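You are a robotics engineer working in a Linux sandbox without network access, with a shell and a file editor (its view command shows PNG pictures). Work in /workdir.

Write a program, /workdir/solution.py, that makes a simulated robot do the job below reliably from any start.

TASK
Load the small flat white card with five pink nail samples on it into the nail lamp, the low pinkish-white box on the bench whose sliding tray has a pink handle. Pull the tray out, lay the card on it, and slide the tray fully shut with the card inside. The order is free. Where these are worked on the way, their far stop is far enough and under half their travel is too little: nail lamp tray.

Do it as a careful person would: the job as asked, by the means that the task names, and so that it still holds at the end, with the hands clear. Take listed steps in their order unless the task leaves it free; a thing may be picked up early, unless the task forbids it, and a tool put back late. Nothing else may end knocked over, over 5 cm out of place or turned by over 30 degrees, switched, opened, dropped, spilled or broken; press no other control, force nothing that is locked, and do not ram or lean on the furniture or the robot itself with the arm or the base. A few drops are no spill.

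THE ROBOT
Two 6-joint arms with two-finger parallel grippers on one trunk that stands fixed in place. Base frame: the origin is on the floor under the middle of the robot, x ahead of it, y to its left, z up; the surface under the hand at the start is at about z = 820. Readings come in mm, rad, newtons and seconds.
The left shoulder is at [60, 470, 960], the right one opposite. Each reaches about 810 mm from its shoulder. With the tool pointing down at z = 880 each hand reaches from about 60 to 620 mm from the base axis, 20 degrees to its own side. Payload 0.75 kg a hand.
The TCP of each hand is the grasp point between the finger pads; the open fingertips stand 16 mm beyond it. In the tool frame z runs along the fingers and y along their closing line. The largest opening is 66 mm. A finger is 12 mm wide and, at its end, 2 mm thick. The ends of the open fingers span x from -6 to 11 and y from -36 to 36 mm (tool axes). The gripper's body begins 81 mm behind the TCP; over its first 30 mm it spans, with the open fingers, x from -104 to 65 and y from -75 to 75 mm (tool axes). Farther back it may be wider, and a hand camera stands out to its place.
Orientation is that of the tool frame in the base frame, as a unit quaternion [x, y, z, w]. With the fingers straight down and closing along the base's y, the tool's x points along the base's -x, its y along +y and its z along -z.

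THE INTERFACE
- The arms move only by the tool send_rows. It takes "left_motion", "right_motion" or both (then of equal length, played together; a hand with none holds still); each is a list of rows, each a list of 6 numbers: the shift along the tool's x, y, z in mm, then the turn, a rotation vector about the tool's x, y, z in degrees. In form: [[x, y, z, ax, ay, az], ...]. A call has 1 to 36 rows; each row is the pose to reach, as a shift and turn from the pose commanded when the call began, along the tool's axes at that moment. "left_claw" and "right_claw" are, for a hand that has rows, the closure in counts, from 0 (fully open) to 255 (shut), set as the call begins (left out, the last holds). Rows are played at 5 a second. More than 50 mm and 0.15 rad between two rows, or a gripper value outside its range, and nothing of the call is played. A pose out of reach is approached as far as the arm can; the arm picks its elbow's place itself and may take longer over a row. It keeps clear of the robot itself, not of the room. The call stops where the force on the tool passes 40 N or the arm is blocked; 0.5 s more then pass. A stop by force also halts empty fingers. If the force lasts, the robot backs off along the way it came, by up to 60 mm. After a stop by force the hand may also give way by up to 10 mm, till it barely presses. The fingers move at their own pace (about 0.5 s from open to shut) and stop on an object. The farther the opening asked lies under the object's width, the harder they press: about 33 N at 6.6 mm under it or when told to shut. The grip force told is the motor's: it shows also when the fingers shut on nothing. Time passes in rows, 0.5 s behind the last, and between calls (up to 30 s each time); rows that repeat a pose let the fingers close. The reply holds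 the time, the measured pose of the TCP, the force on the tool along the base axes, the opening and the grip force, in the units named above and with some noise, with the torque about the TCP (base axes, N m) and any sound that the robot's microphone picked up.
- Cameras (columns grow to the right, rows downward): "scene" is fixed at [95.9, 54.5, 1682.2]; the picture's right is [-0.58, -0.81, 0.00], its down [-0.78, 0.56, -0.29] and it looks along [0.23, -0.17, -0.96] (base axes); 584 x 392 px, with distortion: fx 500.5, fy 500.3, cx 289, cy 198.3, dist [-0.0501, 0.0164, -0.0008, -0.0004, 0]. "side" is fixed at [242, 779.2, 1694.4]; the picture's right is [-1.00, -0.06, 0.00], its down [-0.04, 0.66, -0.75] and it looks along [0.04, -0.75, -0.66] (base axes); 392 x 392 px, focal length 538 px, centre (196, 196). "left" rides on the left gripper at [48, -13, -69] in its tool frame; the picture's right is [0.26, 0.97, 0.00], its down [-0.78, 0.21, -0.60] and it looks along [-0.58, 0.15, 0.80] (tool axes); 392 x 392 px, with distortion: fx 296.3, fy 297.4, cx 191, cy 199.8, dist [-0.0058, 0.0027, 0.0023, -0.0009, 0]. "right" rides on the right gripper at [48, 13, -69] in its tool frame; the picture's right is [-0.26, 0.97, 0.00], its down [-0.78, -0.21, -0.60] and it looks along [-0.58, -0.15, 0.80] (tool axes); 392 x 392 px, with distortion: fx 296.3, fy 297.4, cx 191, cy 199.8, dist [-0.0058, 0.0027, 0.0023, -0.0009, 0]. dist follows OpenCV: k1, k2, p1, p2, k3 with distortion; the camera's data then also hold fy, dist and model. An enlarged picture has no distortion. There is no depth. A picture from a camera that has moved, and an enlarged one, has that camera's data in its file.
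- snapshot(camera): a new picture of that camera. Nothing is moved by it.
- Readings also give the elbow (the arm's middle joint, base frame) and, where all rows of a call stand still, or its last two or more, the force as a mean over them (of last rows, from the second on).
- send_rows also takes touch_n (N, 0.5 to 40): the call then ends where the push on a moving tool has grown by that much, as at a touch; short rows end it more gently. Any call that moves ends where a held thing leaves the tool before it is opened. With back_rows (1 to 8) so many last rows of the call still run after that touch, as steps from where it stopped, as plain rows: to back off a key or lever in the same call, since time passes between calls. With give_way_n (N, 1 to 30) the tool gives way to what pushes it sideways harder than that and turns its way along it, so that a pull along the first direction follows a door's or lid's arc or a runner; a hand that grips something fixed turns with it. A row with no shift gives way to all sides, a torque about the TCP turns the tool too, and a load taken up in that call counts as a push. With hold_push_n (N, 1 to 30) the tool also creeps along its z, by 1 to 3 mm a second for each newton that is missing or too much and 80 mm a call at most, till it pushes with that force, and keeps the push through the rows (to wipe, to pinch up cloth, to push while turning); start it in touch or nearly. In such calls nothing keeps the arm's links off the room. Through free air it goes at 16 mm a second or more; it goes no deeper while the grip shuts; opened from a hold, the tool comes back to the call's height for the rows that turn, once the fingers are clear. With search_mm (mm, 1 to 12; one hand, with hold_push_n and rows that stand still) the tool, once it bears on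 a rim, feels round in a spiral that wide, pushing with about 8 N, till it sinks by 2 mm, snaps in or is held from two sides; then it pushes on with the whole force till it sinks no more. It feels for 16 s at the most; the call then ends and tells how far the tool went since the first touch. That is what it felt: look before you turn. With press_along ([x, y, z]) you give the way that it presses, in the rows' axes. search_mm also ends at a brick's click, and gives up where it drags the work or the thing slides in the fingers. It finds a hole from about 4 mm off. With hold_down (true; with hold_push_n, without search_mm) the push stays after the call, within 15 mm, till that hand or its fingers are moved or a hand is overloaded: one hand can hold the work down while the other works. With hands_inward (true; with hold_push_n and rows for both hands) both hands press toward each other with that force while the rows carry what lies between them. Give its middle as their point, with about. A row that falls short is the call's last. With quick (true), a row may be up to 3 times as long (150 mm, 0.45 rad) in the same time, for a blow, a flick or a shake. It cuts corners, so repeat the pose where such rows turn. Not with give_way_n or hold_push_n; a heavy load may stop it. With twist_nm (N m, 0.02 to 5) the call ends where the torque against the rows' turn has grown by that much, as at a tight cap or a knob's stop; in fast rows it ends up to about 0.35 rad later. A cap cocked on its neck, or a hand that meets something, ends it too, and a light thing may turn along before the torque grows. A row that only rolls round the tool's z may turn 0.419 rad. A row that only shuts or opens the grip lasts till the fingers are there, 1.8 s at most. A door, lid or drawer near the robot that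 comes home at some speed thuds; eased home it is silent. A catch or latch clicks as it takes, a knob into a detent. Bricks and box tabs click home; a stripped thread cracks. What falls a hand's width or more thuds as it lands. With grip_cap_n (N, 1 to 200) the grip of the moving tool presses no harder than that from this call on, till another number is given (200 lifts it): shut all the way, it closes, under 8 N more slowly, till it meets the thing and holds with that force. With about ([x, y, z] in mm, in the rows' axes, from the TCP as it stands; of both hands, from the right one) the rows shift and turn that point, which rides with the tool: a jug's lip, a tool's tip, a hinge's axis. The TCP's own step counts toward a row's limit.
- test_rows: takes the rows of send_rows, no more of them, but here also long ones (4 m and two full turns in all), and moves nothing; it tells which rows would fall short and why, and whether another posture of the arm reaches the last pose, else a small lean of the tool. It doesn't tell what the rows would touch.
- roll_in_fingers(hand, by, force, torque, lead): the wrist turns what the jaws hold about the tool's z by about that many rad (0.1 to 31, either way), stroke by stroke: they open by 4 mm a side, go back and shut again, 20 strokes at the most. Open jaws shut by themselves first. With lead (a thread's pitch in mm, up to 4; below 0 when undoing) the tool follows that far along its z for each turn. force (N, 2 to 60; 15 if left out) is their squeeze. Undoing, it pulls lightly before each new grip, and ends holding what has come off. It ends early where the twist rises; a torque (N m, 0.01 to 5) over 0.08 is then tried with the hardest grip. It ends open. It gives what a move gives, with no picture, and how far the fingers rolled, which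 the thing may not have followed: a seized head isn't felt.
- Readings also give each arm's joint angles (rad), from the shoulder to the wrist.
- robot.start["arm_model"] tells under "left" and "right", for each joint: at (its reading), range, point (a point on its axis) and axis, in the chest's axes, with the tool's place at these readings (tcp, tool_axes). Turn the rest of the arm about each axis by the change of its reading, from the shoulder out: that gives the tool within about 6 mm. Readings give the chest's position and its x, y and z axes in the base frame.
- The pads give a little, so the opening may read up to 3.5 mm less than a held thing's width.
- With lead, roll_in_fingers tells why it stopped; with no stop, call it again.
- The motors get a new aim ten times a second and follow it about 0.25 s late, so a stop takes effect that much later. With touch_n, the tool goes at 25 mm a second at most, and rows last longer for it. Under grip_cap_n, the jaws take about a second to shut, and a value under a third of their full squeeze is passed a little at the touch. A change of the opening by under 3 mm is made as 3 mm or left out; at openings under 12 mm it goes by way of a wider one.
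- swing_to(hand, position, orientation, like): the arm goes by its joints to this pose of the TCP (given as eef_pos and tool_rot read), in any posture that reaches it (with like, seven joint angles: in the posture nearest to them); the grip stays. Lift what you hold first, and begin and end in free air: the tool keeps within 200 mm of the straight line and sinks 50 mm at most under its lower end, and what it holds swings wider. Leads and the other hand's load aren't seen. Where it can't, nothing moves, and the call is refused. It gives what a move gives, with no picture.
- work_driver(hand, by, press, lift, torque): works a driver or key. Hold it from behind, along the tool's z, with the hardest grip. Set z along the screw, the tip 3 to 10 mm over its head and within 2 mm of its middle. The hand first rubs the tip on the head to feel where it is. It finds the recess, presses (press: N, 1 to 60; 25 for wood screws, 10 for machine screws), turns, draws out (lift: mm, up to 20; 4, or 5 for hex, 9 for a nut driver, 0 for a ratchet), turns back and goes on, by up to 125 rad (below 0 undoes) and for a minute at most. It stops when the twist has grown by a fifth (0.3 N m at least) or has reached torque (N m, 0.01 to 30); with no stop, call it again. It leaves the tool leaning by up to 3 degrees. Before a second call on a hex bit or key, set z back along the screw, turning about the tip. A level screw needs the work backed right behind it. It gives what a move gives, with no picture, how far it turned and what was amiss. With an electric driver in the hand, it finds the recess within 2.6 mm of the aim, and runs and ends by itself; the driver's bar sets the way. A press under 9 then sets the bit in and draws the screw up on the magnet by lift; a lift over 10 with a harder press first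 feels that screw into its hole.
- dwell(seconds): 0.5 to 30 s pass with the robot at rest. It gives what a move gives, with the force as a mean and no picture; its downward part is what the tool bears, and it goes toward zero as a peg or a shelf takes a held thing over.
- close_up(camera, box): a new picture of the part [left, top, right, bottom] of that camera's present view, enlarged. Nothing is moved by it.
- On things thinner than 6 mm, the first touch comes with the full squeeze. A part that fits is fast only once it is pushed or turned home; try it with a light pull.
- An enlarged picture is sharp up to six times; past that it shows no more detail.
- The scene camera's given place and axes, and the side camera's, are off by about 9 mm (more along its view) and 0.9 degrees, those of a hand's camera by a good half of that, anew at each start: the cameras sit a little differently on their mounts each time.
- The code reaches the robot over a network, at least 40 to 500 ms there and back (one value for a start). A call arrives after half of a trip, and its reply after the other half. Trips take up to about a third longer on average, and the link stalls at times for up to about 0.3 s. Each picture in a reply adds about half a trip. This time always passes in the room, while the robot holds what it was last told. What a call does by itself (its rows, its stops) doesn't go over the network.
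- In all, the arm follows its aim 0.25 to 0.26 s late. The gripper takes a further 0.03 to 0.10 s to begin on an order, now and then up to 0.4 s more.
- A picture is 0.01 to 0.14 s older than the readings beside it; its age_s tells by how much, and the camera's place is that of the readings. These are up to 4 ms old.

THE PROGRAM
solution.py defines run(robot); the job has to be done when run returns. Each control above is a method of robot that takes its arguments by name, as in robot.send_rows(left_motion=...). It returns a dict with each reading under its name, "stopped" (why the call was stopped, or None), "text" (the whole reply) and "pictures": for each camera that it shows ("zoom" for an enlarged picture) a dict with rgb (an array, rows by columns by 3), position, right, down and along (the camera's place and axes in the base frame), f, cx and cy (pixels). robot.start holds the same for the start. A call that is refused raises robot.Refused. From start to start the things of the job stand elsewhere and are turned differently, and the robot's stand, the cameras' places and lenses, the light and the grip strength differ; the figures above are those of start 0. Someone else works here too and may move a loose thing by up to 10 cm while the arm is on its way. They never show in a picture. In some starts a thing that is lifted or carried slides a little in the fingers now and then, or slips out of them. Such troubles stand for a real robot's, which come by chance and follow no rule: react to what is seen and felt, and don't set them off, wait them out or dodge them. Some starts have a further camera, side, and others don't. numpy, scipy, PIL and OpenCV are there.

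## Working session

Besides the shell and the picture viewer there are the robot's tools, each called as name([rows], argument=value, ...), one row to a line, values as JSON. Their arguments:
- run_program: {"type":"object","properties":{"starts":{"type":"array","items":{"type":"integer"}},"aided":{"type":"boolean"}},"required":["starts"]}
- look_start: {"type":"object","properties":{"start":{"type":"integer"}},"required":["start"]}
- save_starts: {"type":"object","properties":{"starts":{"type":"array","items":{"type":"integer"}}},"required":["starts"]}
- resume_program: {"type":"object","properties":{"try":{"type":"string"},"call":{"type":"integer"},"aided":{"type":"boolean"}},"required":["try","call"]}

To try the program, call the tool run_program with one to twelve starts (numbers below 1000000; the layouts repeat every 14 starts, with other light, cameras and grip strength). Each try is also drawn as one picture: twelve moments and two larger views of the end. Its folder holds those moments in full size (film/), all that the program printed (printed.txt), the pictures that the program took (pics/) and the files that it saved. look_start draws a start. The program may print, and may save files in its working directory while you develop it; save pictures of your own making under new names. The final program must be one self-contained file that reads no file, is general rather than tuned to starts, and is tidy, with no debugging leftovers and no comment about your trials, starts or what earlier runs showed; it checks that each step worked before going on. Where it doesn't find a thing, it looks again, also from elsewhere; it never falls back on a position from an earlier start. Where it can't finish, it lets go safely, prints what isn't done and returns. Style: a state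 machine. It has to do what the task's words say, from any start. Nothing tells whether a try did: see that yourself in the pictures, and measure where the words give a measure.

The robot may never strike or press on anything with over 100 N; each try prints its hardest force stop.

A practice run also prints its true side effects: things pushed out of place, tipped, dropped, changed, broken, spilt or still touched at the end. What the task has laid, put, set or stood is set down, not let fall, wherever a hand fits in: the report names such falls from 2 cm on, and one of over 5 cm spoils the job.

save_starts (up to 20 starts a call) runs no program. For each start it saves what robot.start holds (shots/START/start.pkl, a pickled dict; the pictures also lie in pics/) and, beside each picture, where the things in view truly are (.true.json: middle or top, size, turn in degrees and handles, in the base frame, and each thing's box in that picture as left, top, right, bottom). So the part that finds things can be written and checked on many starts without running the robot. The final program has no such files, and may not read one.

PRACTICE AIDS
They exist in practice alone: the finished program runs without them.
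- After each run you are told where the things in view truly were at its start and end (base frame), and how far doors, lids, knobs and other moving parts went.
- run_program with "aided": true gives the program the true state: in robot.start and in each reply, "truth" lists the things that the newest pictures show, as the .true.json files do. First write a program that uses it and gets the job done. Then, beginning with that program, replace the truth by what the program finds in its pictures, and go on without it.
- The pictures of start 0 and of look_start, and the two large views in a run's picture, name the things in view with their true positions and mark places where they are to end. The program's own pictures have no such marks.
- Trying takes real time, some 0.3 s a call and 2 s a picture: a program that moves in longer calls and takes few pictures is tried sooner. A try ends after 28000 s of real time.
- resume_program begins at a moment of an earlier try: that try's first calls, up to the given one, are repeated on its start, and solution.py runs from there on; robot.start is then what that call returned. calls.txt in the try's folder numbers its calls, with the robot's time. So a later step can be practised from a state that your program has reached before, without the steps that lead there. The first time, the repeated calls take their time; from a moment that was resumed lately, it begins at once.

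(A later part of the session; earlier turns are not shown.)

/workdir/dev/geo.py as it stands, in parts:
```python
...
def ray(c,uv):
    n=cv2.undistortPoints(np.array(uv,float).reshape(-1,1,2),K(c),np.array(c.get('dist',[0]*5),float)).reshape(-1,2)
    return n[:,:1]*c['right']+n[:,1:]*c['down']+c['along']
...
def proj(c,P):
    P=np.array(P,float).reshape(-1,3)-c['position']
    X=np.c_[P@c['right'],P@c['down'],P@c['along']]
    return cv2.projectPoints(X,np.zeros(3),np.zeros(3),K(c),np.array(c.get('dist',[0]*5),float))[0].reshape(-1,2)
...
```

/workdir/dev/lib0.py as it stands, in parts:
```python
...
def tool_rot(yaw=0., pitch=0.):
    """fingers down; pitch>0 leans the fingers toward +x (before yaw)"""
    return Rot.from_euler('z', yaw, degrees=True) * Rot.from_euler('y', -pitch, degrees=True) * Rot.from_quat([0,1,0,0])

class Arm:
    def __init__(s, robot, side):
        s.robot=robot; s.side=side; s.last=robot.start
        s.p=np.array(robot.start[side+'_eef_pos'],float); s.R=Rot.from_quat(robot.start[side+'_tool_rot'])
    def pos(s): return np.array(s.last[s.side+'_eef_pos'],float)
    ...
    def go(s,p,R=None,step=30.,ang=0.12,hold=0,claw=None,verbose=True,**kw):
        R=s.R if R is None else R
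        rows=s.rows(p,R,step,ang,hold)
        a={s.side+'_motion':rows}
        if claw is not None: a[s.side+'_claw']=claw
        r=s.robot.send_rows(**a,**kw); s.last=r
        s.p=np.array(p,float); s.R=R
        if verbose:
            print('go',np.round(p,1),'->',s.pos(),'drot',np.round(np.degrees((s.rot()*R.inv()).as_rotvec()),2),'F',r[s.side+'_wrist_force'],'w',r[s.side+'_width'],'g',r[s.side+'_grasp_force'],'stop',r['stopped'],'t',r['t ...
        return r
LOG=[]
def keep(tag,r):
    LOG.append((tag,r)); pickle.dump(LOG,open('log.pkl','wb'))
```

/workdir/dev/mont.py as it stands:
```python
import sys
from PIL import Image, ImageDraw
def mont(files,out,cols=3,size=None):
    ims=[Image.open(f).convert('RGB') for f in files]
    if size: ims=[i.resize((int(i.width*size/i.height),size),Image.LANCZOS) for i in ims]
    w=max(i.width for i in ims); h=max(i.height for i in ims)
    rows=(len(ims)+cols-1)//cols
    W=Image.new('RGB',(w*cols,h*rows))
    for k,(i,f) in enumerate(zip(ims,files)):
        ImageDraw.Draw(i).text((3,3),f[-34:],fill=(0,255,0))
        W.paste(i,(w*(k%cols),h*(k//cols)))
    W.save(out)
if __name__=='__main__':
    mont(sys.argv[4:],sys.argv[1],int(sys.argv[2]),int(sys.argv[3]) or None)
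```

```bash
cd /workdir/dev && cat > e2.py <<'E'
def run(robot):
    th={t['name']:t for t in robot.start['truth']}
    h=np.array(th['nail lamp tray']['handles'][0]); c=np.array(th['nail sample card']['centre']); yaw=th['nail sample card']['yaw']
    L=Arm(robot,'left'); R=Arm(robot,'right')
    keep('start',robot.start)
    def go(A,p,Rr=None,**kw):
        r=A.go(p,Rr,verbose=False,**kw); LOG.append(('move',dict(side=A.side,p=A.p.copy(),q=A.R.as_quat(),r={k:v for k,v in r.items() if k not in('truth','text')})))
    def pic(A,tag): 
        r=robot.snapshot(camera=A.side); r['state']={k:v for k,v in A.last.items() if k not in('truth','text')}; keep(tag,r)
    rng=np.random.default_rng(0)
    go(R,[300,-330,1050],tool_rot(),hold=2)
    go(L,[330,80,1000],tool_rot(0,20),hold=2); pic(L,'L')
    go(L,h+[-80,0,80],tool_rot(0,30),hold=2); pic(L,'L')
    base=h+[-60,0,60]
    go(L,base,tool_rot(0,40),hold=2); pic(L,'L')
    for ax in range(3):
        for d in [2,4,6,9,12,18,16,14,12,9,6,3,0,-3,-6,-12,0]:
            p=base.copy(); p[ax]+=d
            go(L,p,tool_rot(0,40))
        pic(L,'L')
    for k in range(14):
        go(L,base+rng.uniform(-20,20,3),Rot.from_rotvec(rng.uniform(-.08,.08,3))*tool_rot(0,40),hold=int(k%2)*3); pic(L,'L')
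    go(L,h+[-35,0,35],tool_rot(0,40),hold=2); pic(L,'L')
    go(L,h+[-35,0,35],tool_rot(0,40),hold=2,claw=128); pic(L,'L')
    go(L,h+[-35,0,35],tool_rot(0,40),hold=4,claw=255); pic(L,'L')
    go(L,[330,80,1000],tool_rot(0,20),hold=2,claw=0)
    go(L,[250,280,1050],tool_rot(0,0),hold=2)
    go(R,[380,-200,950],tool_rot(60,30),hold=2)
    base=np.array([400,-20,920.])
    go(R,base,tool_rot(60,30),hold=2); pic(R,'R')
    for ax in range(3):
        for d in [3,6,12,18,15,12,9,6,3,0,-3,-6,-12,0]:
            p=base.copy(); p[ax]+=d
            go(R,p,tool_rot(60,30))
    for k in range(14):
        go(R,np.array([360,-200,940])+rng.uniform(-50,50,3)*[1,1,.5],tool_rot(rng.uniform(20,100),rng.uniform(10,35)),hold=int(k%2)*3); pic(R,'R')
    keep('end',R.last)
E
cat lib0.py e2.py > ../solution.py
```

```text
(no output)
```

run_program(starts=[0], aided=true)

```text
start 0: the program ran to its end; ended at 145 s after 170 calls; force stops 0; side effects: none; picture: runs/004_start0/film.png
truly, at the start (base frame, mm): nail lamp tray middle [551.0, 50.0, 831.0], slid to 0.0 (shut 0.0, open 115.0); nail sample card middle [312.0, -202.0, 823.0], turned 63.0 degrees; squeegee middle [360.0, 260.0, 832.0], turned 90.0 degrees; nail lamp start button middle [535.0, 0.0, 909.0], slid to -0.0 (shut 0.0, open 2.0); folded glasses middle [550.0, 230.0, 841.0], turned -82.0 degrees; nail lamp middle [570.0, 50.0, 864.0], turned -90.0 degrees; glass cleaner spray middle [430.0, 425.0, 955.0], turned -30.0 degrees; wax tablet middle [620.0, -220.0, 829.0], turned -90.0 degrees; tap aerator middle [550.0, 380.0, 827.0], turned -90.0 degrees; wax tablet middle [620.0, -280.0, 829.0], turned -90.0 degrees; battery tester middle [545.0, -407.0, 829.0], turned -90.0 degrees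; rechargeable battery middle [630.0, -360.0, 845.0], turned -90.0 degrees; mouth guard middle [634.0, 343.0, 826.0], turned -60.0 degrees; wax warmer dial middle [703.0, -210.0, 860.0], turned to 0.0 degrees (shut 0.0, open 160.0); rechargeable battery middle [630.0, -395.0, 845.0], turned -90.0 degrees
truly, at the end (base frame, mm): nail lamp tray middle [551.0, 50.0, 831.0], slid to 0.0 (shut 0.0, open 115.0); nail sample card middle [312.0, -202.0, 823.0], turned 63.0 degrees; squeegee middle [360.0, 260.0, 832.0], turned 90.0 degrees; wax tablet middle [620.0, -280.0, 829.0], turned -90.0 degrees; wax tablet middle [620.0, -220.0, 829.0], turned -90.0 degrees; battery tester middle [545.0, -407.0, 829.0], turned -90.0 degrees; glass cleaner spray middle [430.0, 425.0, 955.0], turned -30.0 degrees; rechargeable battery middle [630.0, -360.0, 845.0], turned -90.0 degrees; battery tester test button middle [545.0, -464.0, 839.0], slid to -0.0 (shut 0.0, open 2.0); rechargeable battery middle [630.0, -395.0, 845.0], turned -90.0 degrees; nail lamp start button middle [535.0, 0.0, 909.0], slid to -0.0 (shut 0.0, open 2.0); dental drawer middle [514.0, -250.0, 656.0], slid to 0.0 (shut 0.0, open 495.0); rechargeable battery middle [630.0, -430.0, 845.0], turned -90.0 degrees; wax warmer dial middle [703.0, -210.0, 860.0], turned to 0.0 degrees (shut 0.0, open 160.0); folded glasses middle [550.0, 230.0, 841.0], turned -82.0 degrees; nail lamp middle [570.0, 50.0, 864.0], turned -90.0 degrees
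truly, parts that move: nail lamp tray slides from 0 (shut) to 115 (open) mm: 0 at the start, 0 to 0 on the way, 0 at the end; nail lamp start button slides from 0 (shut) to 2 (open) mm: -0 at the start, -0 to -0 on the way, -0 at the end; wax warmer dial turns from 0 (shut) to 160 (open) degrees: 0 at the start, 0 to 0 on the way, 0 at the end; nails drawer slides from 0 (shut) to 495 (open) mm: 0 at the start, 0 to 0 on the way, 0 at the end; dental drawer slides from 0 (shut) to 495 (open) mm: 0 at the start, 0 to 0 on the way, 0 at the end; glass cleaner spray trigger turns from 0 (shut) to 20 (open) degrees: -0 at the start, -0 to -0 on the way, -0 at the end; battery tester test button slides from 0 (shut) to 2 (open) mm: -0 at the start, -0 to -0 on the way, -0 at the end
```

```bash
cd /workdir/dev && cat > kin.py <<'E'
import numpy as np
from scipy.spatial.transform import Rotation as Rot
class Chain:
    def __init__(s,start,side):
        m=start['arm_model'][side]; s.idx=[i for i,a in enumerate(m['axis']) if np.any(a)]
        C=np.array(start['chest axes']).T; o=np.array(start['chest position'])
        s.at=np.array(m['at'])[s.idx]; s.lim=np.array(m['range'])[s.idx]
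        s.pt=np.array(m['point'])[s.idx]@C.T+o; s.ax=np.array(m['axis'])[s.idx]@C.T; s.ax/=np.linalg.norm(s.ax,axis=1)[:,None]
        s.tcp=C@np.array(m['tcp'])+o; s.R0=Rot.from_matrix(C@np.array(m['tool_axes']).T).as_matrix()
    def fk(s,q):
        R=np.eye(3); t=np.zeros(3); A=[];P=[]
        for a,p,d in zip(s.ax,s.pt,q-s.at):
            A.append(R@a); P.append(R@p+t)
            Q=Rot.from_rotvec(a*d).as_matrix(); t=t+R@(p-Q@p); R=R@Q
        p=R@s.tcp+t; A=np.array(A);P=np.array(P)
        return p,R@s.R0,np.vstack([np.cross(A,p-P).T,A.T])
    def ik(s,p,R,q):
        q=np.array(q,float)
        for _ in range(50):
            a,B,J=s.fk(q); e=np.r_[p-a,Rot.from_matrix(R@B.T).as_rotvec()]
            if np.abs(e).max()<1e-5: break
            q+=np.clip(np.linalg.solve(J,e),-.3,.3)
        return q
E
cat > an1.py <<'E'
import pickle,sys
from kin import *
import matplotlib; matplotlib.use('Agg'); import matplotlib.pyplot as plt
np.set_printoptions(precision=2,suppress=True,linewidth=200)
LOG=pickle.load(open(sys.argv[1]+'/log.pkl','rb')); st=LOG[0][1]
fig,ax=plt.subplots(6,4,figsize=(18,12))
for si,side in enumerate(('left','right')):
    ch=Chain(st,side); M=[m for t,m in LOG if t=='move' and m['side']==side]
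    Q=[];QC=[];T=[];E=[]
    for m in M:
        r=m['r']; q=np.array(r[side+'_joint angles'])[ch.idx]
        p,R,J=ch.fk(q); E.append(p-r[side+'_eef_pos'])
        qm=ch.ik(np.array(r[side+'_eef_pos']),Rot.from_quat(r[side+'_tool_rot']).as_matrix(),q)
        qc=ch.ik(m['p'],Rot.from_quat(m['q']).as_matrix(),q)
        T.append(J.T@np.r_[np.array(r[side+'_wrist_force'])/1000,r[side+'_wrist_torque']]); Q.append(q);QC.append(qc)
    Q=np.array(Q);QC=np.array(QC);T=np.array(T); print(side,'fk err',np.abs(E).max(0))
    for j in range(6):
        a=ax[j,2*si]; a.plot((QC-Q)[:,j]*1000,'.-'); a.plot(np.clip(np.r_[0,np.diff(Q[:,j])]*1000,-10,10),'r.'); a.grid()
        a=ax[j,2*si+1]; a.plot((QC-Q)[:,j]*1000,T[:,j],'.'); a.grid()
plt.tight_layout(); plt.savefig('../pics/a.png',dpi=85)
E
python3 an1.py ../runs/004_start0
```

```text
Traceback (most recent call last):
  File "/workdir/dev/an1.py", line 3, in <module>
    import matplotlib; matplotlib.use('Agg'); import matplotlib.pyplot as plt
    ^^^^^^^^^^^^^^^^^
ModuleNotFoundError: No module named 'matplotlib'
```

View /workdir/pics/a.png

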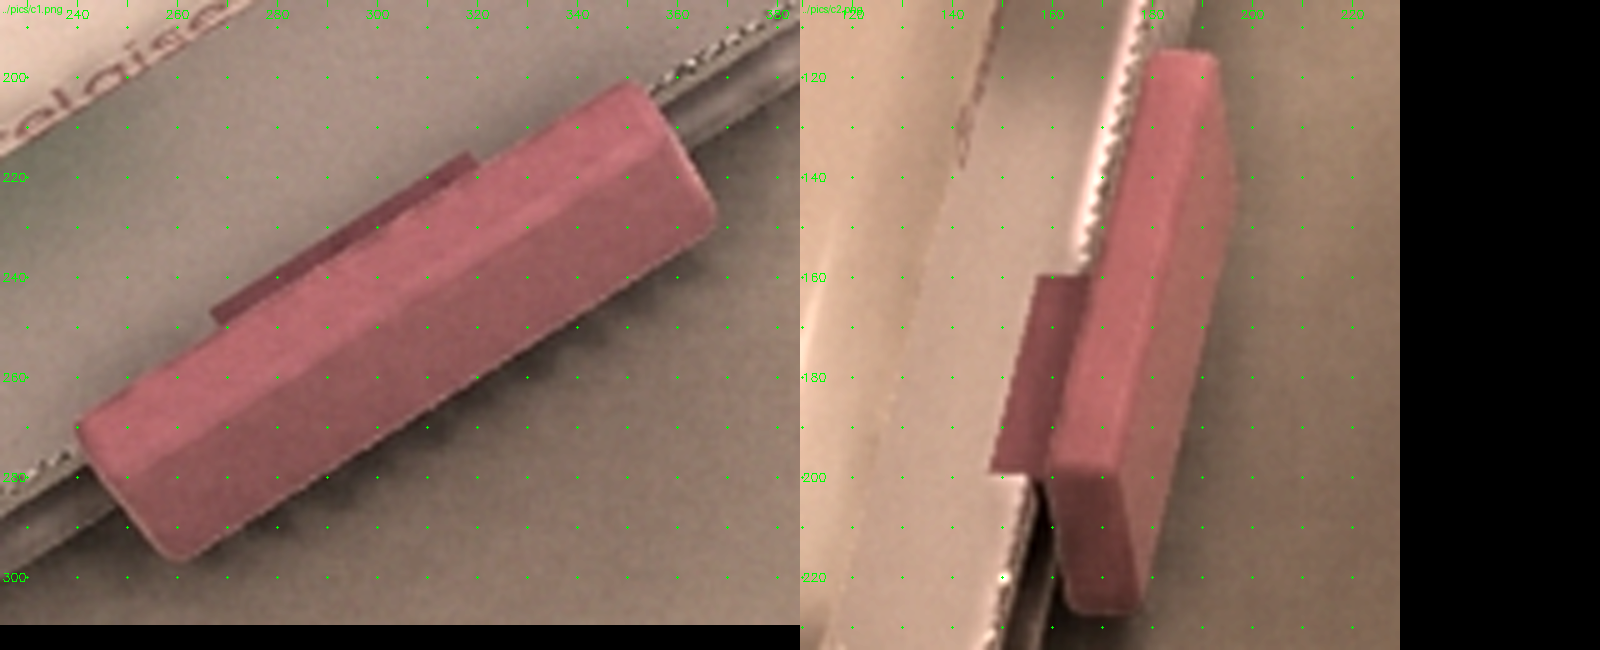

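```bash
cd /workdir/dev && cat > plot.py <<'E'
import numpy as np, cv2
def panel(series,w=380,h=150,title=''):
    im=np.full((h,w,3),255,np.uint8)
    X=np.concatenate([s[0] for s in series]); Y=np.concatenate([s[1] for s in series])
    x0,x1,y0,y1=X.min(),X.max()+1e-9,Y.min(),Y.max()+1e-9
    f=lambda x,y:(int(30+(x-x0)/(x1-x0)*(w-40)),int(h-15-(y-y0)/(y1-y0)*(h-30)))
    cv2.line(im,f(x0,0),f(x1,0),(200,200,200))
    for k,(x,y,line) in enumerate(series):
        col=[(200,0,0),(0,0,220),(0,150,0)][k%3]; P=[f(a,b) for a,b in zip(x,y)]
        for i,p in enumerate(P):
            cv2.circle(im,p,2,col,-1)
            if line and i: cv2.line(im,P[i-1],p,col)
    cv2.putText(im,'%.3g'%y1,(0,14),0,.35,0); cv2.putText(im,'%.3g'%y0,(0,h-14),0,.35,0)
    cv2.putText(im,'%.3g'%x0,(30,h-2),0,.35,0); cv2.putText(im,'%.3g'%x1,(w-40,h-2),0,.35,0); cv2.putText(im,title,(w//2,10),0,.35,0)
    return im
E
cat > an1.py <<'E'
import pickle,sys
from kin import *
from plot import *
np.set_printoptions(precision=2,suppress=True,linewidth=200)
LOG=pickle.load(open(sys.argv[1]+'/log.pkl','rb')); st=LOG[0][1]
cols=[]
for si,side in enumerate(('left','right')):
    ch=Chain(st,side); M=[m for t,m in LOG if t=='move' and m['side']==side]
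    Q=[];QC=[];T=[];E=[]
    for m in M:
        r=m['r']; q=np.array(r[side+'_joint angles'])[ch.idx]
        p,R,J=ch.fk(q); E.append(p-r[side+'_eef_pos'])
        qc=ch.ik(m['p'],Rot.from_quat(m['q']).as_matrix(),q)
        T.append(J.T@np.r_[np.array(r[side+'_wrist_force'])/1000,r[side+'_wrist_torque']]*np.r_[1,1,1,1,1,1]); Q.append(q);QC.append(qc)
    Q=np.array(Q);QC=np.array(QC);T=np.array(T); print(side,'fk err',np.abs(E).max(0)); n=np.arange(len(Q))
    cols.append(np.vstack([panel([(n,(QC-Q)[:,j]*1000,1),(n,np.clip(np.r_[0,np.diff(Q[:,j])]*1000,-4,4),0)],w=520,title=f'{side} {j}') for j in range(6)]))
    cols.append(np.vstack([panel([((QC-Q)[:,j]*1000,T[:,j],0)],w=240) for j in range(6)]))
cv2.imwrite('../pics/a.png',np.hstack(cols))
E
python3 an1.py ../runs/004_start0
```

```text
left fk err [0.83 0.85 0.86]
right fk err [0.77 0.77 1.11]
```

View /workdir/pics/a.png

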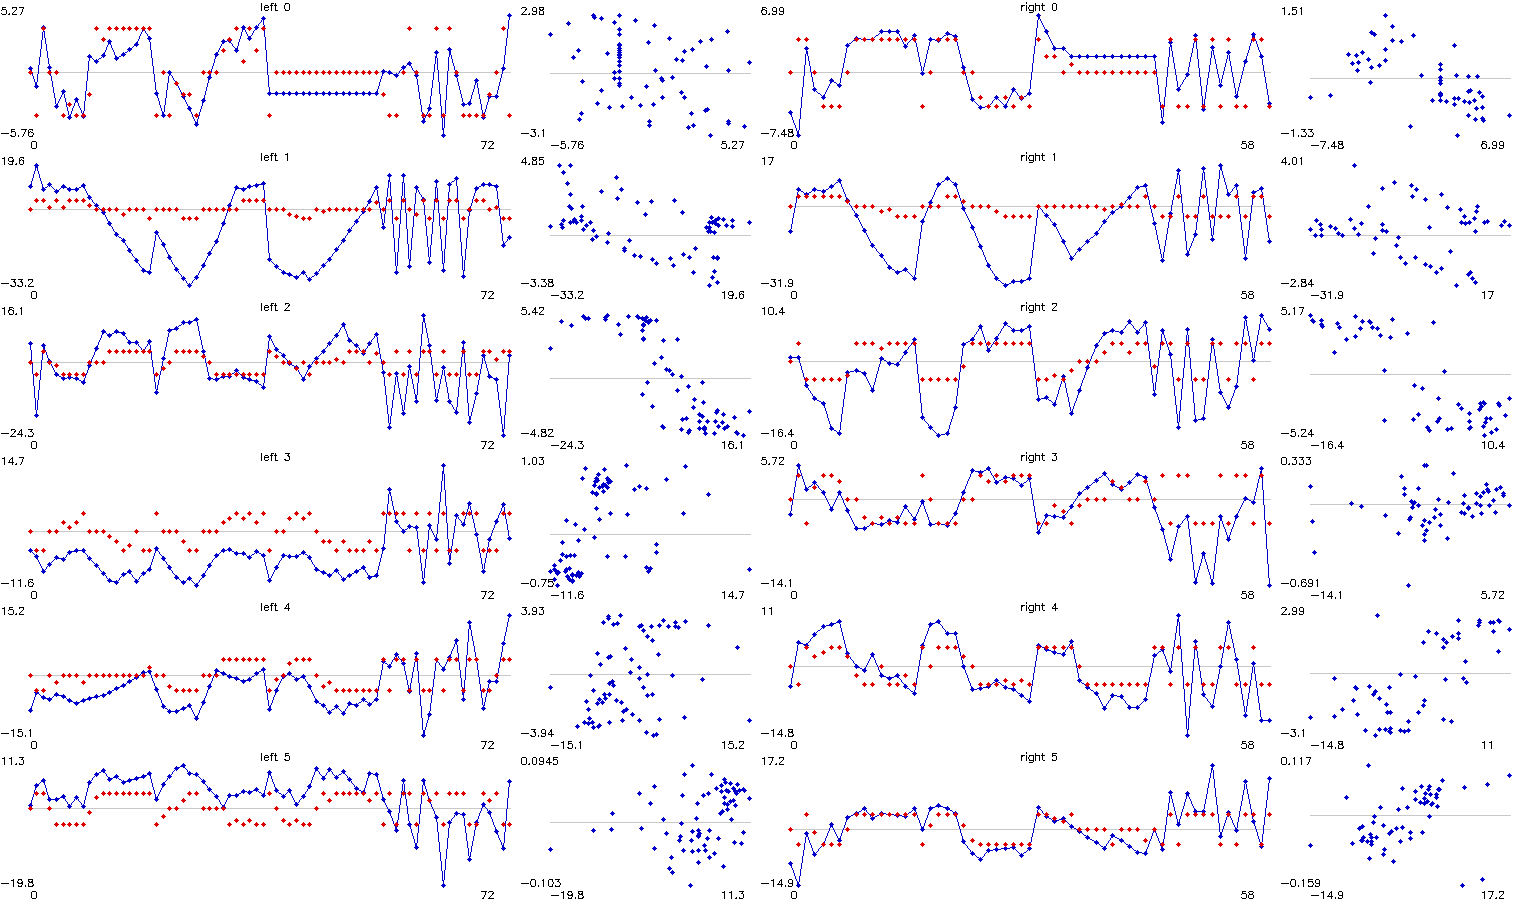

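```bash
cd /workdir/runs/004_start0/pics; ls *left.png | tr '\n' ' '; L=($(ls *left.png)); R=($(ls *right.png)); python3 /workdir/dev/mont.py /workdir/pics/a.png 4 0 ${L[1]} ${L[2]} ${L[3]} ${L[10]} ${L[21]} ${L[22]} ${L[23]} ${R[1]}
```

```text
000_left.png 003_left.png 006_left.png 008_left.png 028_left.png 049_left.png 069_left.png 071_left.png 074_left.png 076_left.png 078_left.png 080_left.png 083_left.png 085_left.png 087_left.png 089_left.png 092_left.png 094_left.png 096_left.png 098_left.png 101_left.png 103_left.png 105_left.png 107_left.png 
```

View /workdir/pics/a.png

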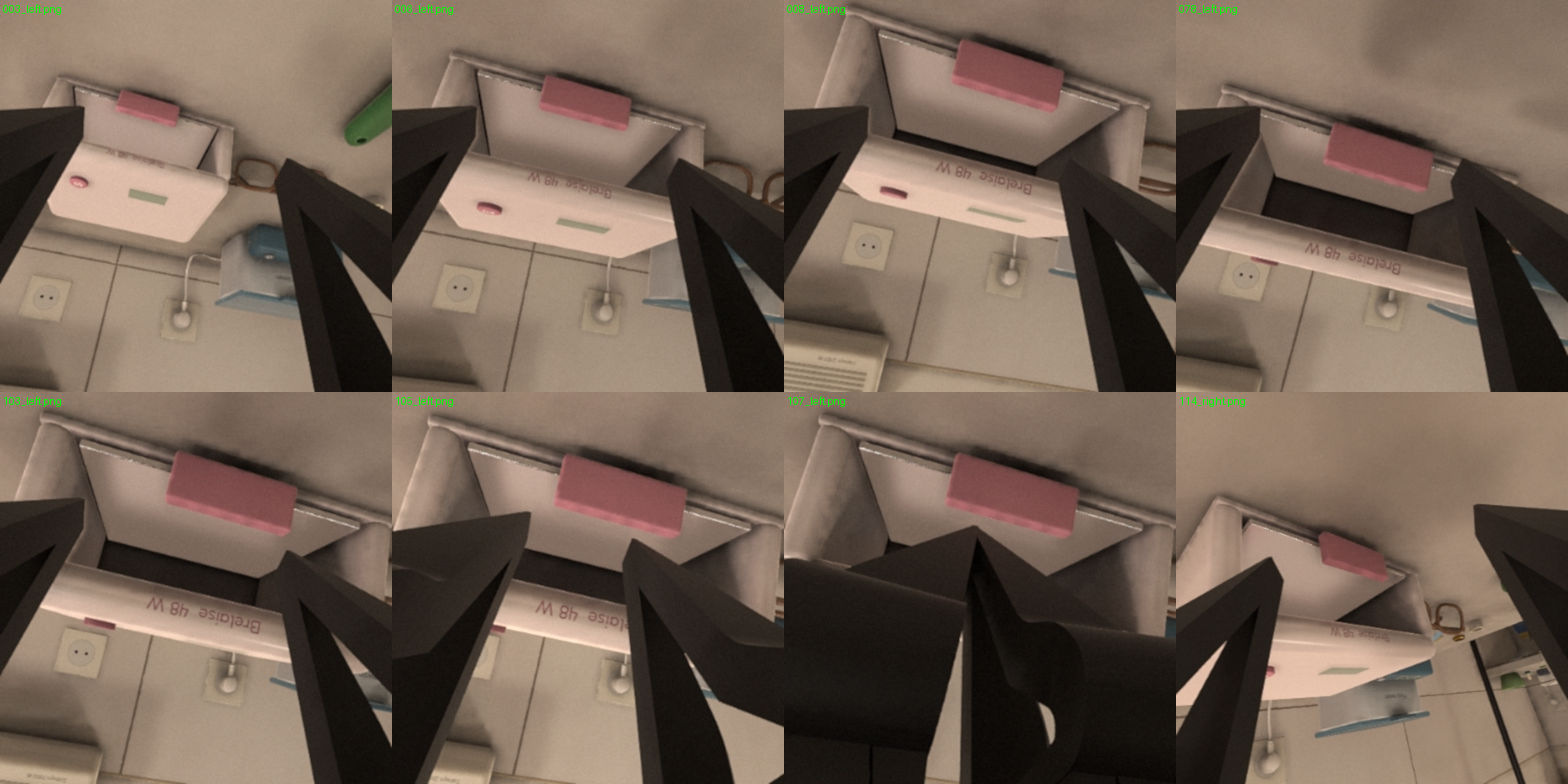

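```bash
cd /workdir/dev; cat > an2.py <<'E'
import pickle,os,cv2,numpy as np
from geo import *
from scipy.spatial.transform import Rotation as Rot
np.set_printoptions(precision=2,suppress=True,linewidth=200)
ss=sorted(int(x) for x in os.listdir('../shots'))
tiles=[]
for s in ss[:16]:
    d=pickle.load(open(f'../shots/{s}/start.pkl','rb'))
    for side in ('left','right'):
        c=d['pictures'][side]; R=Rot.from_quat(d[side+'_tool_rot']).as_matrix(); p=np.array(d[side+'_eef_pos'])
        if s<8: print(s,side,R.T@(c['position']-p),R.T@c['right'],R.T@c['along'],c['f'],c['cx'],c['cy'],c['dist'])
        im=np.clip(c['rgb'][60:260,:,::-1]*1.5,0,255).astype(np.uint8).copy()
        for y in(-33,33):
            for x in (-6,6):
                u=proj(c,p+R@[x,y,16])[0]; cv2.circle(im,(int(round(u[0])),int(round(u[1]-60))),2,(0,255,0) if x>0 else (0,0,255),-1)
        tiles.append(im)
cv2.imwrite('../pics/a.png',np.vstack([np.hstack(tiles[i:i+4]) for i in range(0,20,4)]))
E
python3 an2.py
```

```text
0 left [ 47.82 -12.6  -70.04] [0.26 0.97 0.  ] [-0.58  0.15  0.8 ] 296.3 191.0 199.8 [-0.01  0.    0.   -0.    0.  ]
0 right [ 49.05  12.7  -69.63] [-0.26  0.97  0.  ] [-0.58 -0.15  0.8 ] 296.3 191.0 199.8 [-0.01  0.    0.   -0.    0.  ]
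1 left [ 47.86 -12.5  -70.  ] [ 0.25  0.97 -0.  ] [-0.58  0.15  0.8 ] 296.3 191.0 199.8 [-0.01  0.    0.   -0.    0.  ]
1 right [ 48.63  12.   -69.54] [-0.26  0.97 -0.  ] [-0.58 -0.15  0.8 ] 296.3 191.0 199.8 [-0.01  0.    0.   -0.    0.  ]
2 left [ 50.35 -13.22 -68.14] [ 0.25  0.97 -0.  ] [-0.58  0.15  0.8 ] 296.3 191.0 199.8 [-0.01  0.    0.   -0.    0.  ]
2 right [ 49.22  12.61 -69.24] [-0.26  0.97  0.  ] [-0.58 -0.15  0.8 ] 296.3 191.0 199.8 [-0.01  0.    0.   -0.    0.  ]
3 left [ 47.86 -12.71 -69.76] [0.26 0.97 0.  ] [-0.58  0.15  0.8 ] 296.3 191.0 199.8 [-0.01  0.    0.   -0.    0.  ]
3 right [ 47.77  10.88 -69.29] [-0.26  0.97  0.  ] [-0.58 -0.15  0.8 ] 296.3 191.0 199.8 [-0.01  0.    0.   -0.    0.  ]
4 left [ 48.17 -12.71 -69.82] [0.26 0.97 0.  ] [-0.58  0.15  0.8 ] 296.3 191.0 199.8 [-0.01  0.    0.   -0.    0.  ]
4 right [ 48.09  11.7  -69.13] [-0.26  0.97  0.  ] [-0.58 -0.15  0.8 ] 296.3 191.0 199.8 [-0.01  0.    0.   -0.    0.  ]
5 left [ 47.62 -12.4  -69.74] [ 0.26  0.97 -0.  ] [-0.58  0.15  0.8 ] 296.3 191.0 199.8 [-0.01  0.    0.   -0.    0.  ]
5 right [ 49.14  12.7  -69.55] [-0.26  0.97 -0.  ] [-0.58 -0.15  0.8 ] 296.3 191.0 199.8 [-0.01  0.    0.   -0.    0.  ]
6 left [ 47.72 -12.6  -69.84] [ 0.25  0.97 -0.  ] [-0.58  0.15  0.8 ] 296.3 191.0 199.8 [-0.01  0.    0.   -0.    0.  ]
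6 right [ 46.57  13.04 -69.14] [-0.26  0.97  0.  ] [-0.58 -0.15  0.8 ] 296.3 191.0 199.8 [-0.01  0.    0.   -0.    0.  ]
7 left [ 48.02 -13.   -69.55] [ 0.25  0.97 -0.  ] [-0.58  0.15  0.8 ] 296.3 191.0 199.8 [-0.01  0.    0.   -0.    0.  ]
7 right [ 46.82  12.61 -69.35] [-0.26  0.97  0.  ] [-0.58 -0.15  0.8 ] 296.3 191.0 199.8 [-0.01  0.    0.   -0.    0.  ]
```

View /workdir/pics/a.png

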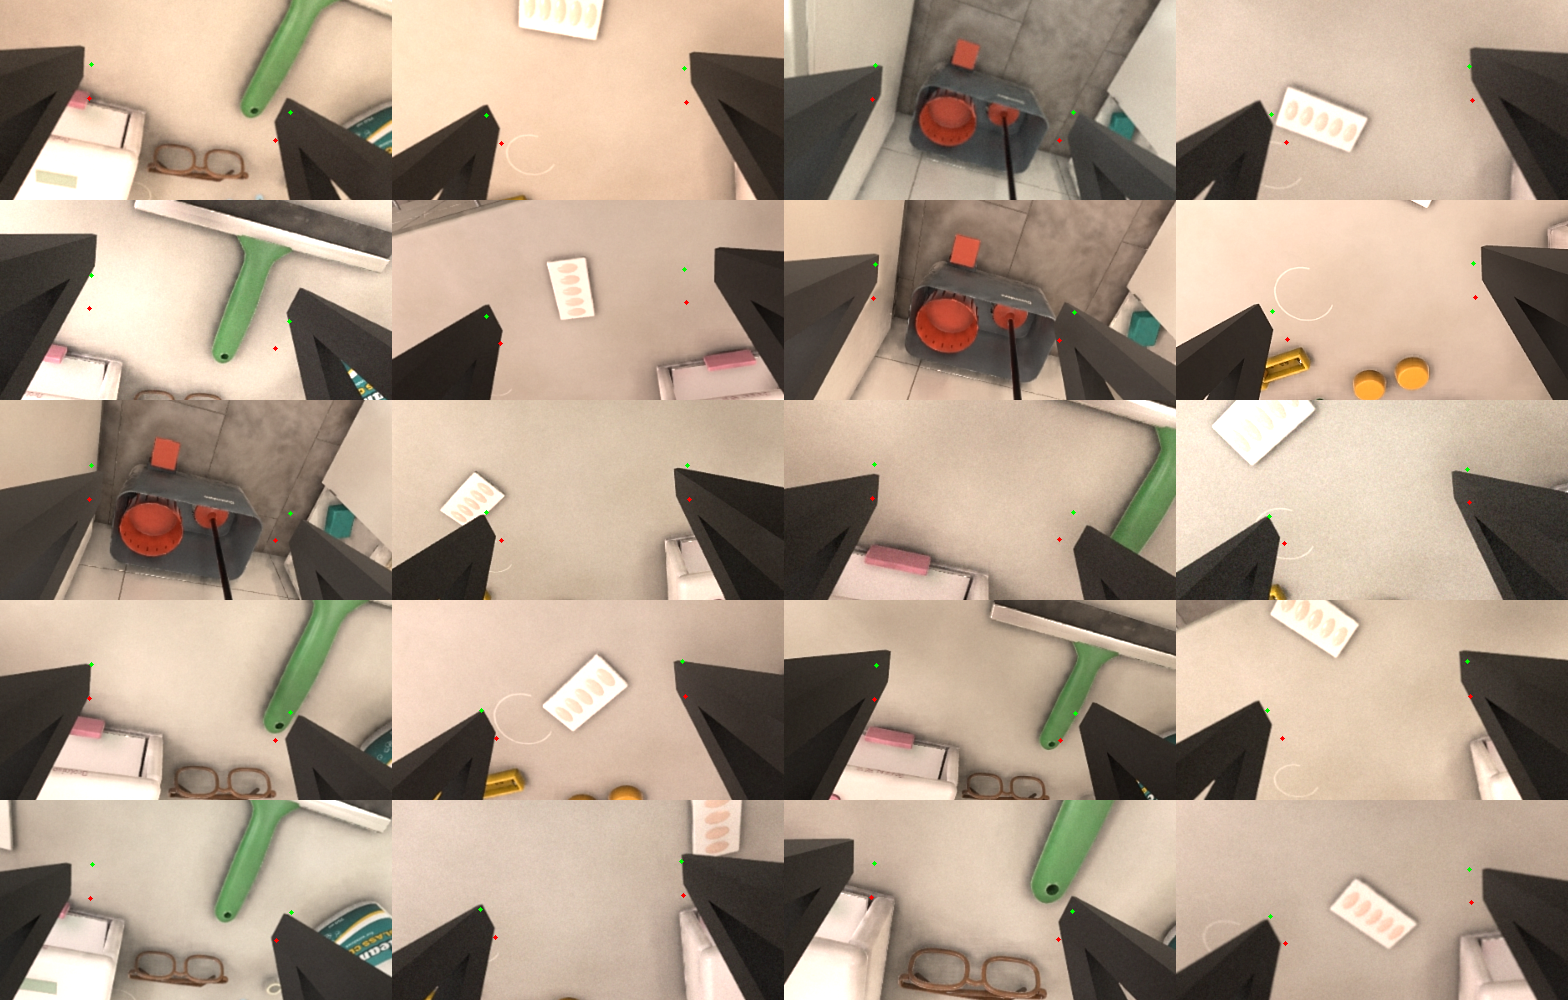

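```bash
cd /workdir/dev && cat > e3.py <<'E'
def run(robot):
    th={t['name']:t for t in robot.start['truth']}
    L=Arm(robot,'left'); R=Arm(robot,'right')
    keep('start',robot.start)
    def pic(A,tag,box=None): 
        r=robot.snapshot(camera=A.side) if box is None else robot.close_up(camera=A.side,box=box)
        r['state']={k:v for k,v in A.last.items() if k not in('truth','text')}; keep(tag,r); return r
    def aim(A,P,half):
        c=pic(A,'v')['pictures'][A.side]; d=P-c['position']; z=d@c['along']
        u=c['cx']+c['f']*(d@c['right'])/z; v=c['cy']+c['f']*(d@c['down'])/z
        pic(A,'zoom',[int(u-half),int(v-half),int(u+half),int(v+half)])
    R.go([330,-100,950],tool_rot(0,0),hold=2)
    L.go([330,60,975],tool_rot(-90,45),hold=2)
    aim(L,R.pos()+[0,33,-5],50)
    R.go([330,-100,950],tool_rot(90,0),hold=2)
    aim(L,R.pos(),80)
    L.go([300,250,1050],tool_rot(0,0),hold=2)
    R.go([330,-100,950],tool_rot(0,0),hold=2)
    for claw in (0,64,128,192,255):
        R.go(R.p,claw=claw,hold=4); pic(R,'open')
        if claw==0: pic(R,'tip',[60,140,130,210]); pic(R,'tip',[270,90,340,160])
    R.go(R.p,claw=0,hold=3)
    for dz in (120,90,60,40,30):
        r=robot.snapshot(camera='scene'); t={t['name']:t for t in r['truth']}.get('nail sample card') or th['nail sample card']
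        th['nail sample card']=t; c=np.array(t['centre']); Rr=tool_rot(t['yaw'],30)
        R.go(c+[0,0,dz]+Rr.apply([0,0,-16]),Rr,hold=2); aim(R,c,100)
E
cat lib0.py e3.py > ../solution.py
```

```text
(no output)
```

run_program(starts=[0], aided=true)

```text
start 0: the program crashed; ended at 32 s after 26 calls; force stops 0; side effects: none; picture: runs/005_start0/film.png
truly, at the start (base frame, mm): nail lamp tray middle [551.0, 50.0, 831.0], slid to 0.0 (shut 0.0, open 115.0); nail sample card middle [312.0, -202.0, 823.0], turned 63.0 degrees; squeegee middle [360.0, 260.0, 832.0], turned 90.0 degrees; nail lamp start button middle [535.0, 0.0, 909.0], slid to -0.0 (shut 0.0, open 2.0); folded glasses middle [550.0, 230.0, 841.0], turned -82.0 degrees; nail lamp middle [570.0, 50.0, 864.0], turned -90.0 degrees; glass cleaner spray middle [430.0, 425.0, 955.0], turned -30.0 degrees; wax tablet middle [620.0, -220.0, 829.0], turned -90.0 degrees; tap aerator middle [550.0, 380.0, 827.0], turned -90.0 degrees; wax tablet middle [620.0, -280.0, 829.0], turned -90.0 degrees; battery tester middle [545.0, -407.0, 829.0], turned -90.0 degrees; rechargeable battery middle [630.0, -360.0, 845.0], turned -90.0 degrees; mouth guard middle [634.0, 343.0, 826.0], turned -60.0 degrees; wax warmer dial middle [703.0, -210.0, 860.0], turned to 0.0 degrees (shut 0.0, open 160.0); rechargeable battery middle [630.0, -395.0, 845.0], turned -90.0 degrees
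truly, at the end (base frame, mm): nail lamp tray middle [551.0, 50.0, 831.0], slid to 0.0 (shut 0.0, open 115.0); nail sample card middle [312.0, -202.0, 823.0], turned 63.0 degrees; nail lamp bed top [555.0, 50.0, 832.0], turned -90.0 degrees; squeegee middle [360.0, 260.0, 832.0], turned 90.0 degrees; glass cleaner spray middle [430.0, 425.0, 955.0], turned -30.0 degrees; nail lamp start button middle [535.0, 0.0, 909.0], slid to -0.0 (shut 0.0, open 2.0); folded glasses middle [550.0, 230.0, 841.0], turned -82.0 degrees; wax tablet middle [620.0, -220.0, 829.0], turned -90.0 degrees; wax tablet middle [620.0, -280.0, 829.0], turned -90.0 degrees; battery tester middle [545.0, -407.0, 829.0], turned -90.0 degrees; tap aerator middle [550.0, 380.0, 827.0], turned -90.0 degrees; dental drawer middle [514.0, -250.0, 656.0], slid to 0.0 (shut 0.0, open 495.0); battery tester test button middle [545.0, -464.0, 839.0], slid to -0.0 (shut 0.0, open 2.0); rechargeable battery middle [630.0, -360.0, 845.0], turned -90.0 degrees; nail lamp middle [570.0, 50.0, 864.0], turned -90.0 degrees; rechargeable battery middle [630.0, -395.0, 845.0], turned -90.0 degrees
truly, parts that move: nail lamp tray slides from 0 (shut) to 115 (open) mm: 0 at the start, 0 to 0 on the way, 0 at the end; nail lamp start button slides from 0 (shut) to 2 (open) mm: -0 at the start, -0 to -0 on the way, -0 at the end; wax warmer dial turns from 0 (shut) to 160 (open) degrees: 0 at the start, 0 to 0 on the way, 0 at the end; dental drawer slides from 0 (shut) to 495 (open) mm: 0 at the start, 0 to 0 on the way, 0 at the end; battery tester test button slides from 0 (shut) to 2 (open) mm: -0 at the start, -0 to -0 on the way, -0 at the end
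53. ] drot [-0.23  0.    0.  ] F [-9.1, -12.2, -1.2] w 66.0 g 0.0 stop None t 2.0 []
go [330  60 975] -> [330.2  58.9 982.4] drot [-0.66 -0.59  0.07] F [-1.9, -1.0, 4.2] w 66.0 g 0.0 stop None t 5.9 []
go [ 330 -100  950] -> [329.4 -99.9 950. ] drot [-0.16  0.   -0.08] F [4.0, 7.4, 3.3] w 66.0 g 0.1 stop None t 9.9 []
go [ 300  250 1050] -> [ 298.8  248.9 1042. ] drot [ 0.46  0.8  -0.46] F [-2.1, 1.2, -10.2] w 66.0 g 0.0 stop None t 14.1 []
go [ 330 -100  950] -> [ 330.  -100.   950.4] drot [-0.11 -0.11  0.23] F [-5.1, -6.3, -2.5] w 66.0 g 0.1 stop None t 17.8 []
go [ 330. -100.  950.] -> [330.  -99.9 950.5] drot [-0.11 -0.11  0.23] F [-4.0, -5.8, -1.3] w 66.0 g 0.1 stop None t 19.4 []
go [ 330. -100.  950.] -> [330.1 -99.8 950.6] drot [-0.11 -0.11  0.23] F [-3.3, -5.7, -1.6] w 48.8 g 0.1 stop None t 21.4 []
go [ 330. -100.  950.] -> [330.1 -99.8 950.5] drot [-0.11 -0.11  0.23] F [0.5, 0.8, 1.2] w 33.0 g 0.0 stop None t 23.3 []
go [ 330. -100.  950.] -> [330.1 -99.8 950.5] drot [-0.11 -0.11  0.23] F [-3.5, -5.9, -1.1] w 15.8 g 0.0 stop None t 25.2 []
go [ 330. -100.  950.] -> [330.1 -99.8 950.4] drot [-0.11 -0.11  0.23] F [0.4, -0.3, 1.1] w 0.0 g 26.1 stop None t 27.0 []
go [ 330. -100.  950.] -> [330.1 -99.7 950.5] drot [-0.11 -0.11  0.23] F [-3.9, -5.9, -1.8] w 66.0 g 0.1 stop None t 28.9 []
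go [ 308.4 -209.1  956.9] -> [ 308.3 -208.8  951.5] drot [-0.13  0.57  0.06] F [9.2, 9.6, 1.3] w 66.0 g 0.1 stop None t 32.2 []
Traceback (most recent call last):
  File "solution.py", line 58, in run
    R.go(c+[0,0,dz]+Rr.apply([0,0,-16]),Rr,hold=2); aim(R,c,100)
                                                    ~~~^^^^^^^^^
  File "solution.py", line 43, in aim
    pic(A,'zoom',[int(u-half),int(v-half),int(u+half),int(v+half)])
    ~~~^^^^^^^^^^^^^^^^^^^^^^^^^^^^^^^^^^^^^^^^^^^^^^^^^^^^^^^^^^^^
  File "solution.py", line 38, in pic
    r=robot.snapshot(camera=A.side) if box is None else robot.close_up(camera=A.side,box=box)
                                                        ~~~~~~~~~~~~~~^^^^^^^^^^^^^^^^^^^^^^^
Refused: -131 is not a number from 0 to 392
```

```bash
cd /workdir/runs/005_start0/pics; ls *.png | tr '\n' ' '; Z=($(ls *zoom.png)); R=($(ls *right.png)); python3 - <<E
import cv2,numpy as np
fs="${Z[0]} ${Z[1]} ${Z[2]} ${Z[3]} ${R[1]} ${R[-1]}".split()
ims=[(255*(cv2.imread(f)/255.)**.55).astype(np.uint8) for f in fs]
ims=[cv2.resize(i,(520,520)) for i in ims]
cv2.imwrite('/workdir/pics/a.png',np.vstack([np.hstack(ims[:3]),np.hstack(ims[3:])]))
E
```

```text
000_left.png 000_right.png 000_scene.png 000_side.png 004_left.png 005_zoom.png 007_left.png 008_zoom.png 014_right.png 015_zoom.png 016_zoom.png 018_right.png 020_right.png 023_right.png 025_right.png 027_scene.png 029_right.png 
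```

View /workdir/pics/a.png

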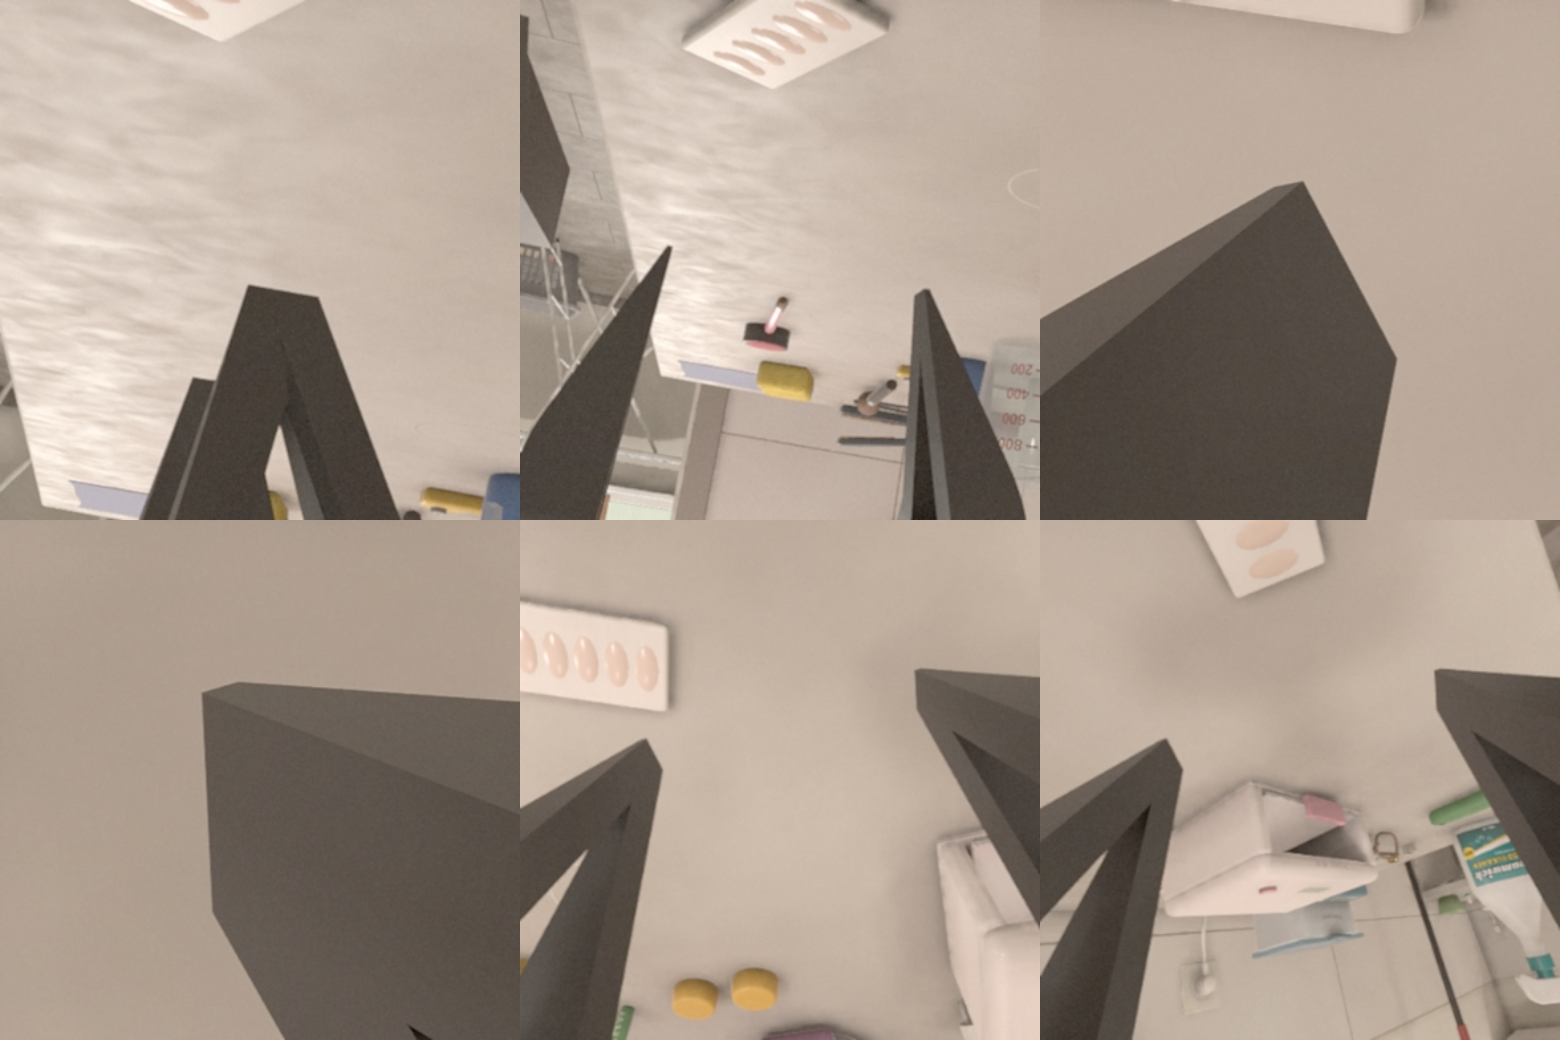

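```bash
cd /workdir/dev; cat > an3.py <<'E'
import pickle
from geo import *
from scipy.spatial.transform import Rotation as Rot
np.set_printoptions(precision=2,suppress=True,linewidth=200)
LOG=pickle.load(open('../runs/005_start0/log.pkl','rb'))
T=[r for t,r in LOG if t=='tip']
print([k for k in T[0] if k!='state'])
s=T[0]['state']; R=Rot.from_quat(s['right_tool_rot']).as_matrix(); p=np.array(s['right_eef_pos'])
a,b=[t['pictures']['zoom'] for t in T]; print(a['rgb'].shape,a['f'],a['cx'],a['cy'])
k=392/520
C=R.T@(a['position']-p); print('cam',C)
def rays(c,uv): return ray(c,(np.array(uv)+.5)*k-.5)@R
ra=rays(a,[(263,182),(356,358),(236,188),(0,392),(326,519),(0,317)]); rb=rays(b,[(203,173),(213,391),(239,163),(519,292),(287,519),(519,181)])
for i in range(3):
    w=66 if i<2 else 68.6
    t=np.linalg.lstsq(np.c_[-ra[i],rb[i]],[0,w,0],rcond=None)[0]; print(i,C+t[0]*ra[i],C+t[1]*rb[i])
t=np.linalg.lstsq(np.c_[-ra[0],rb[0]],[0,66,0],rcond=None)[0]; ya=t[0]*ra[0][1]; yb=t[1]*rb[0][1]
for i in (0,1,3,4): print(i,C+ra[i]*ya/ra[i][1],C+rb[i]*yb/rb[i][1])
E
python3 an3.py
```

```text
['stopped', 'text', '5.59 times; it has an f, cx and cy of its own', 'truth', 'pictures']
(392, 392, 3) 1655.3 732.4 334.9
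cam [ 49.11  12.76 -69.32]
0 [  9.55 -30.75  16.82] [10.03 35.24 17.04]
1 [ -0.42 -30.78  16.93] [ 0.01 35.22 17.17]
2 [  9.66 -31.97  16.65] [10.15 36.62 16.87]
0 [  9.55 -30.75  16.82] [10.03 35.24 17.04]
1 [ -0.39 -30.75  16.87] [-0.05 35.24 17.27]
3 [ 15.57 -30.75  -7.73] [ 18.49  35.24 -13.89]
4 [ -2.46 -30.75   7.11] [-0.83 35.24  7.31]
```

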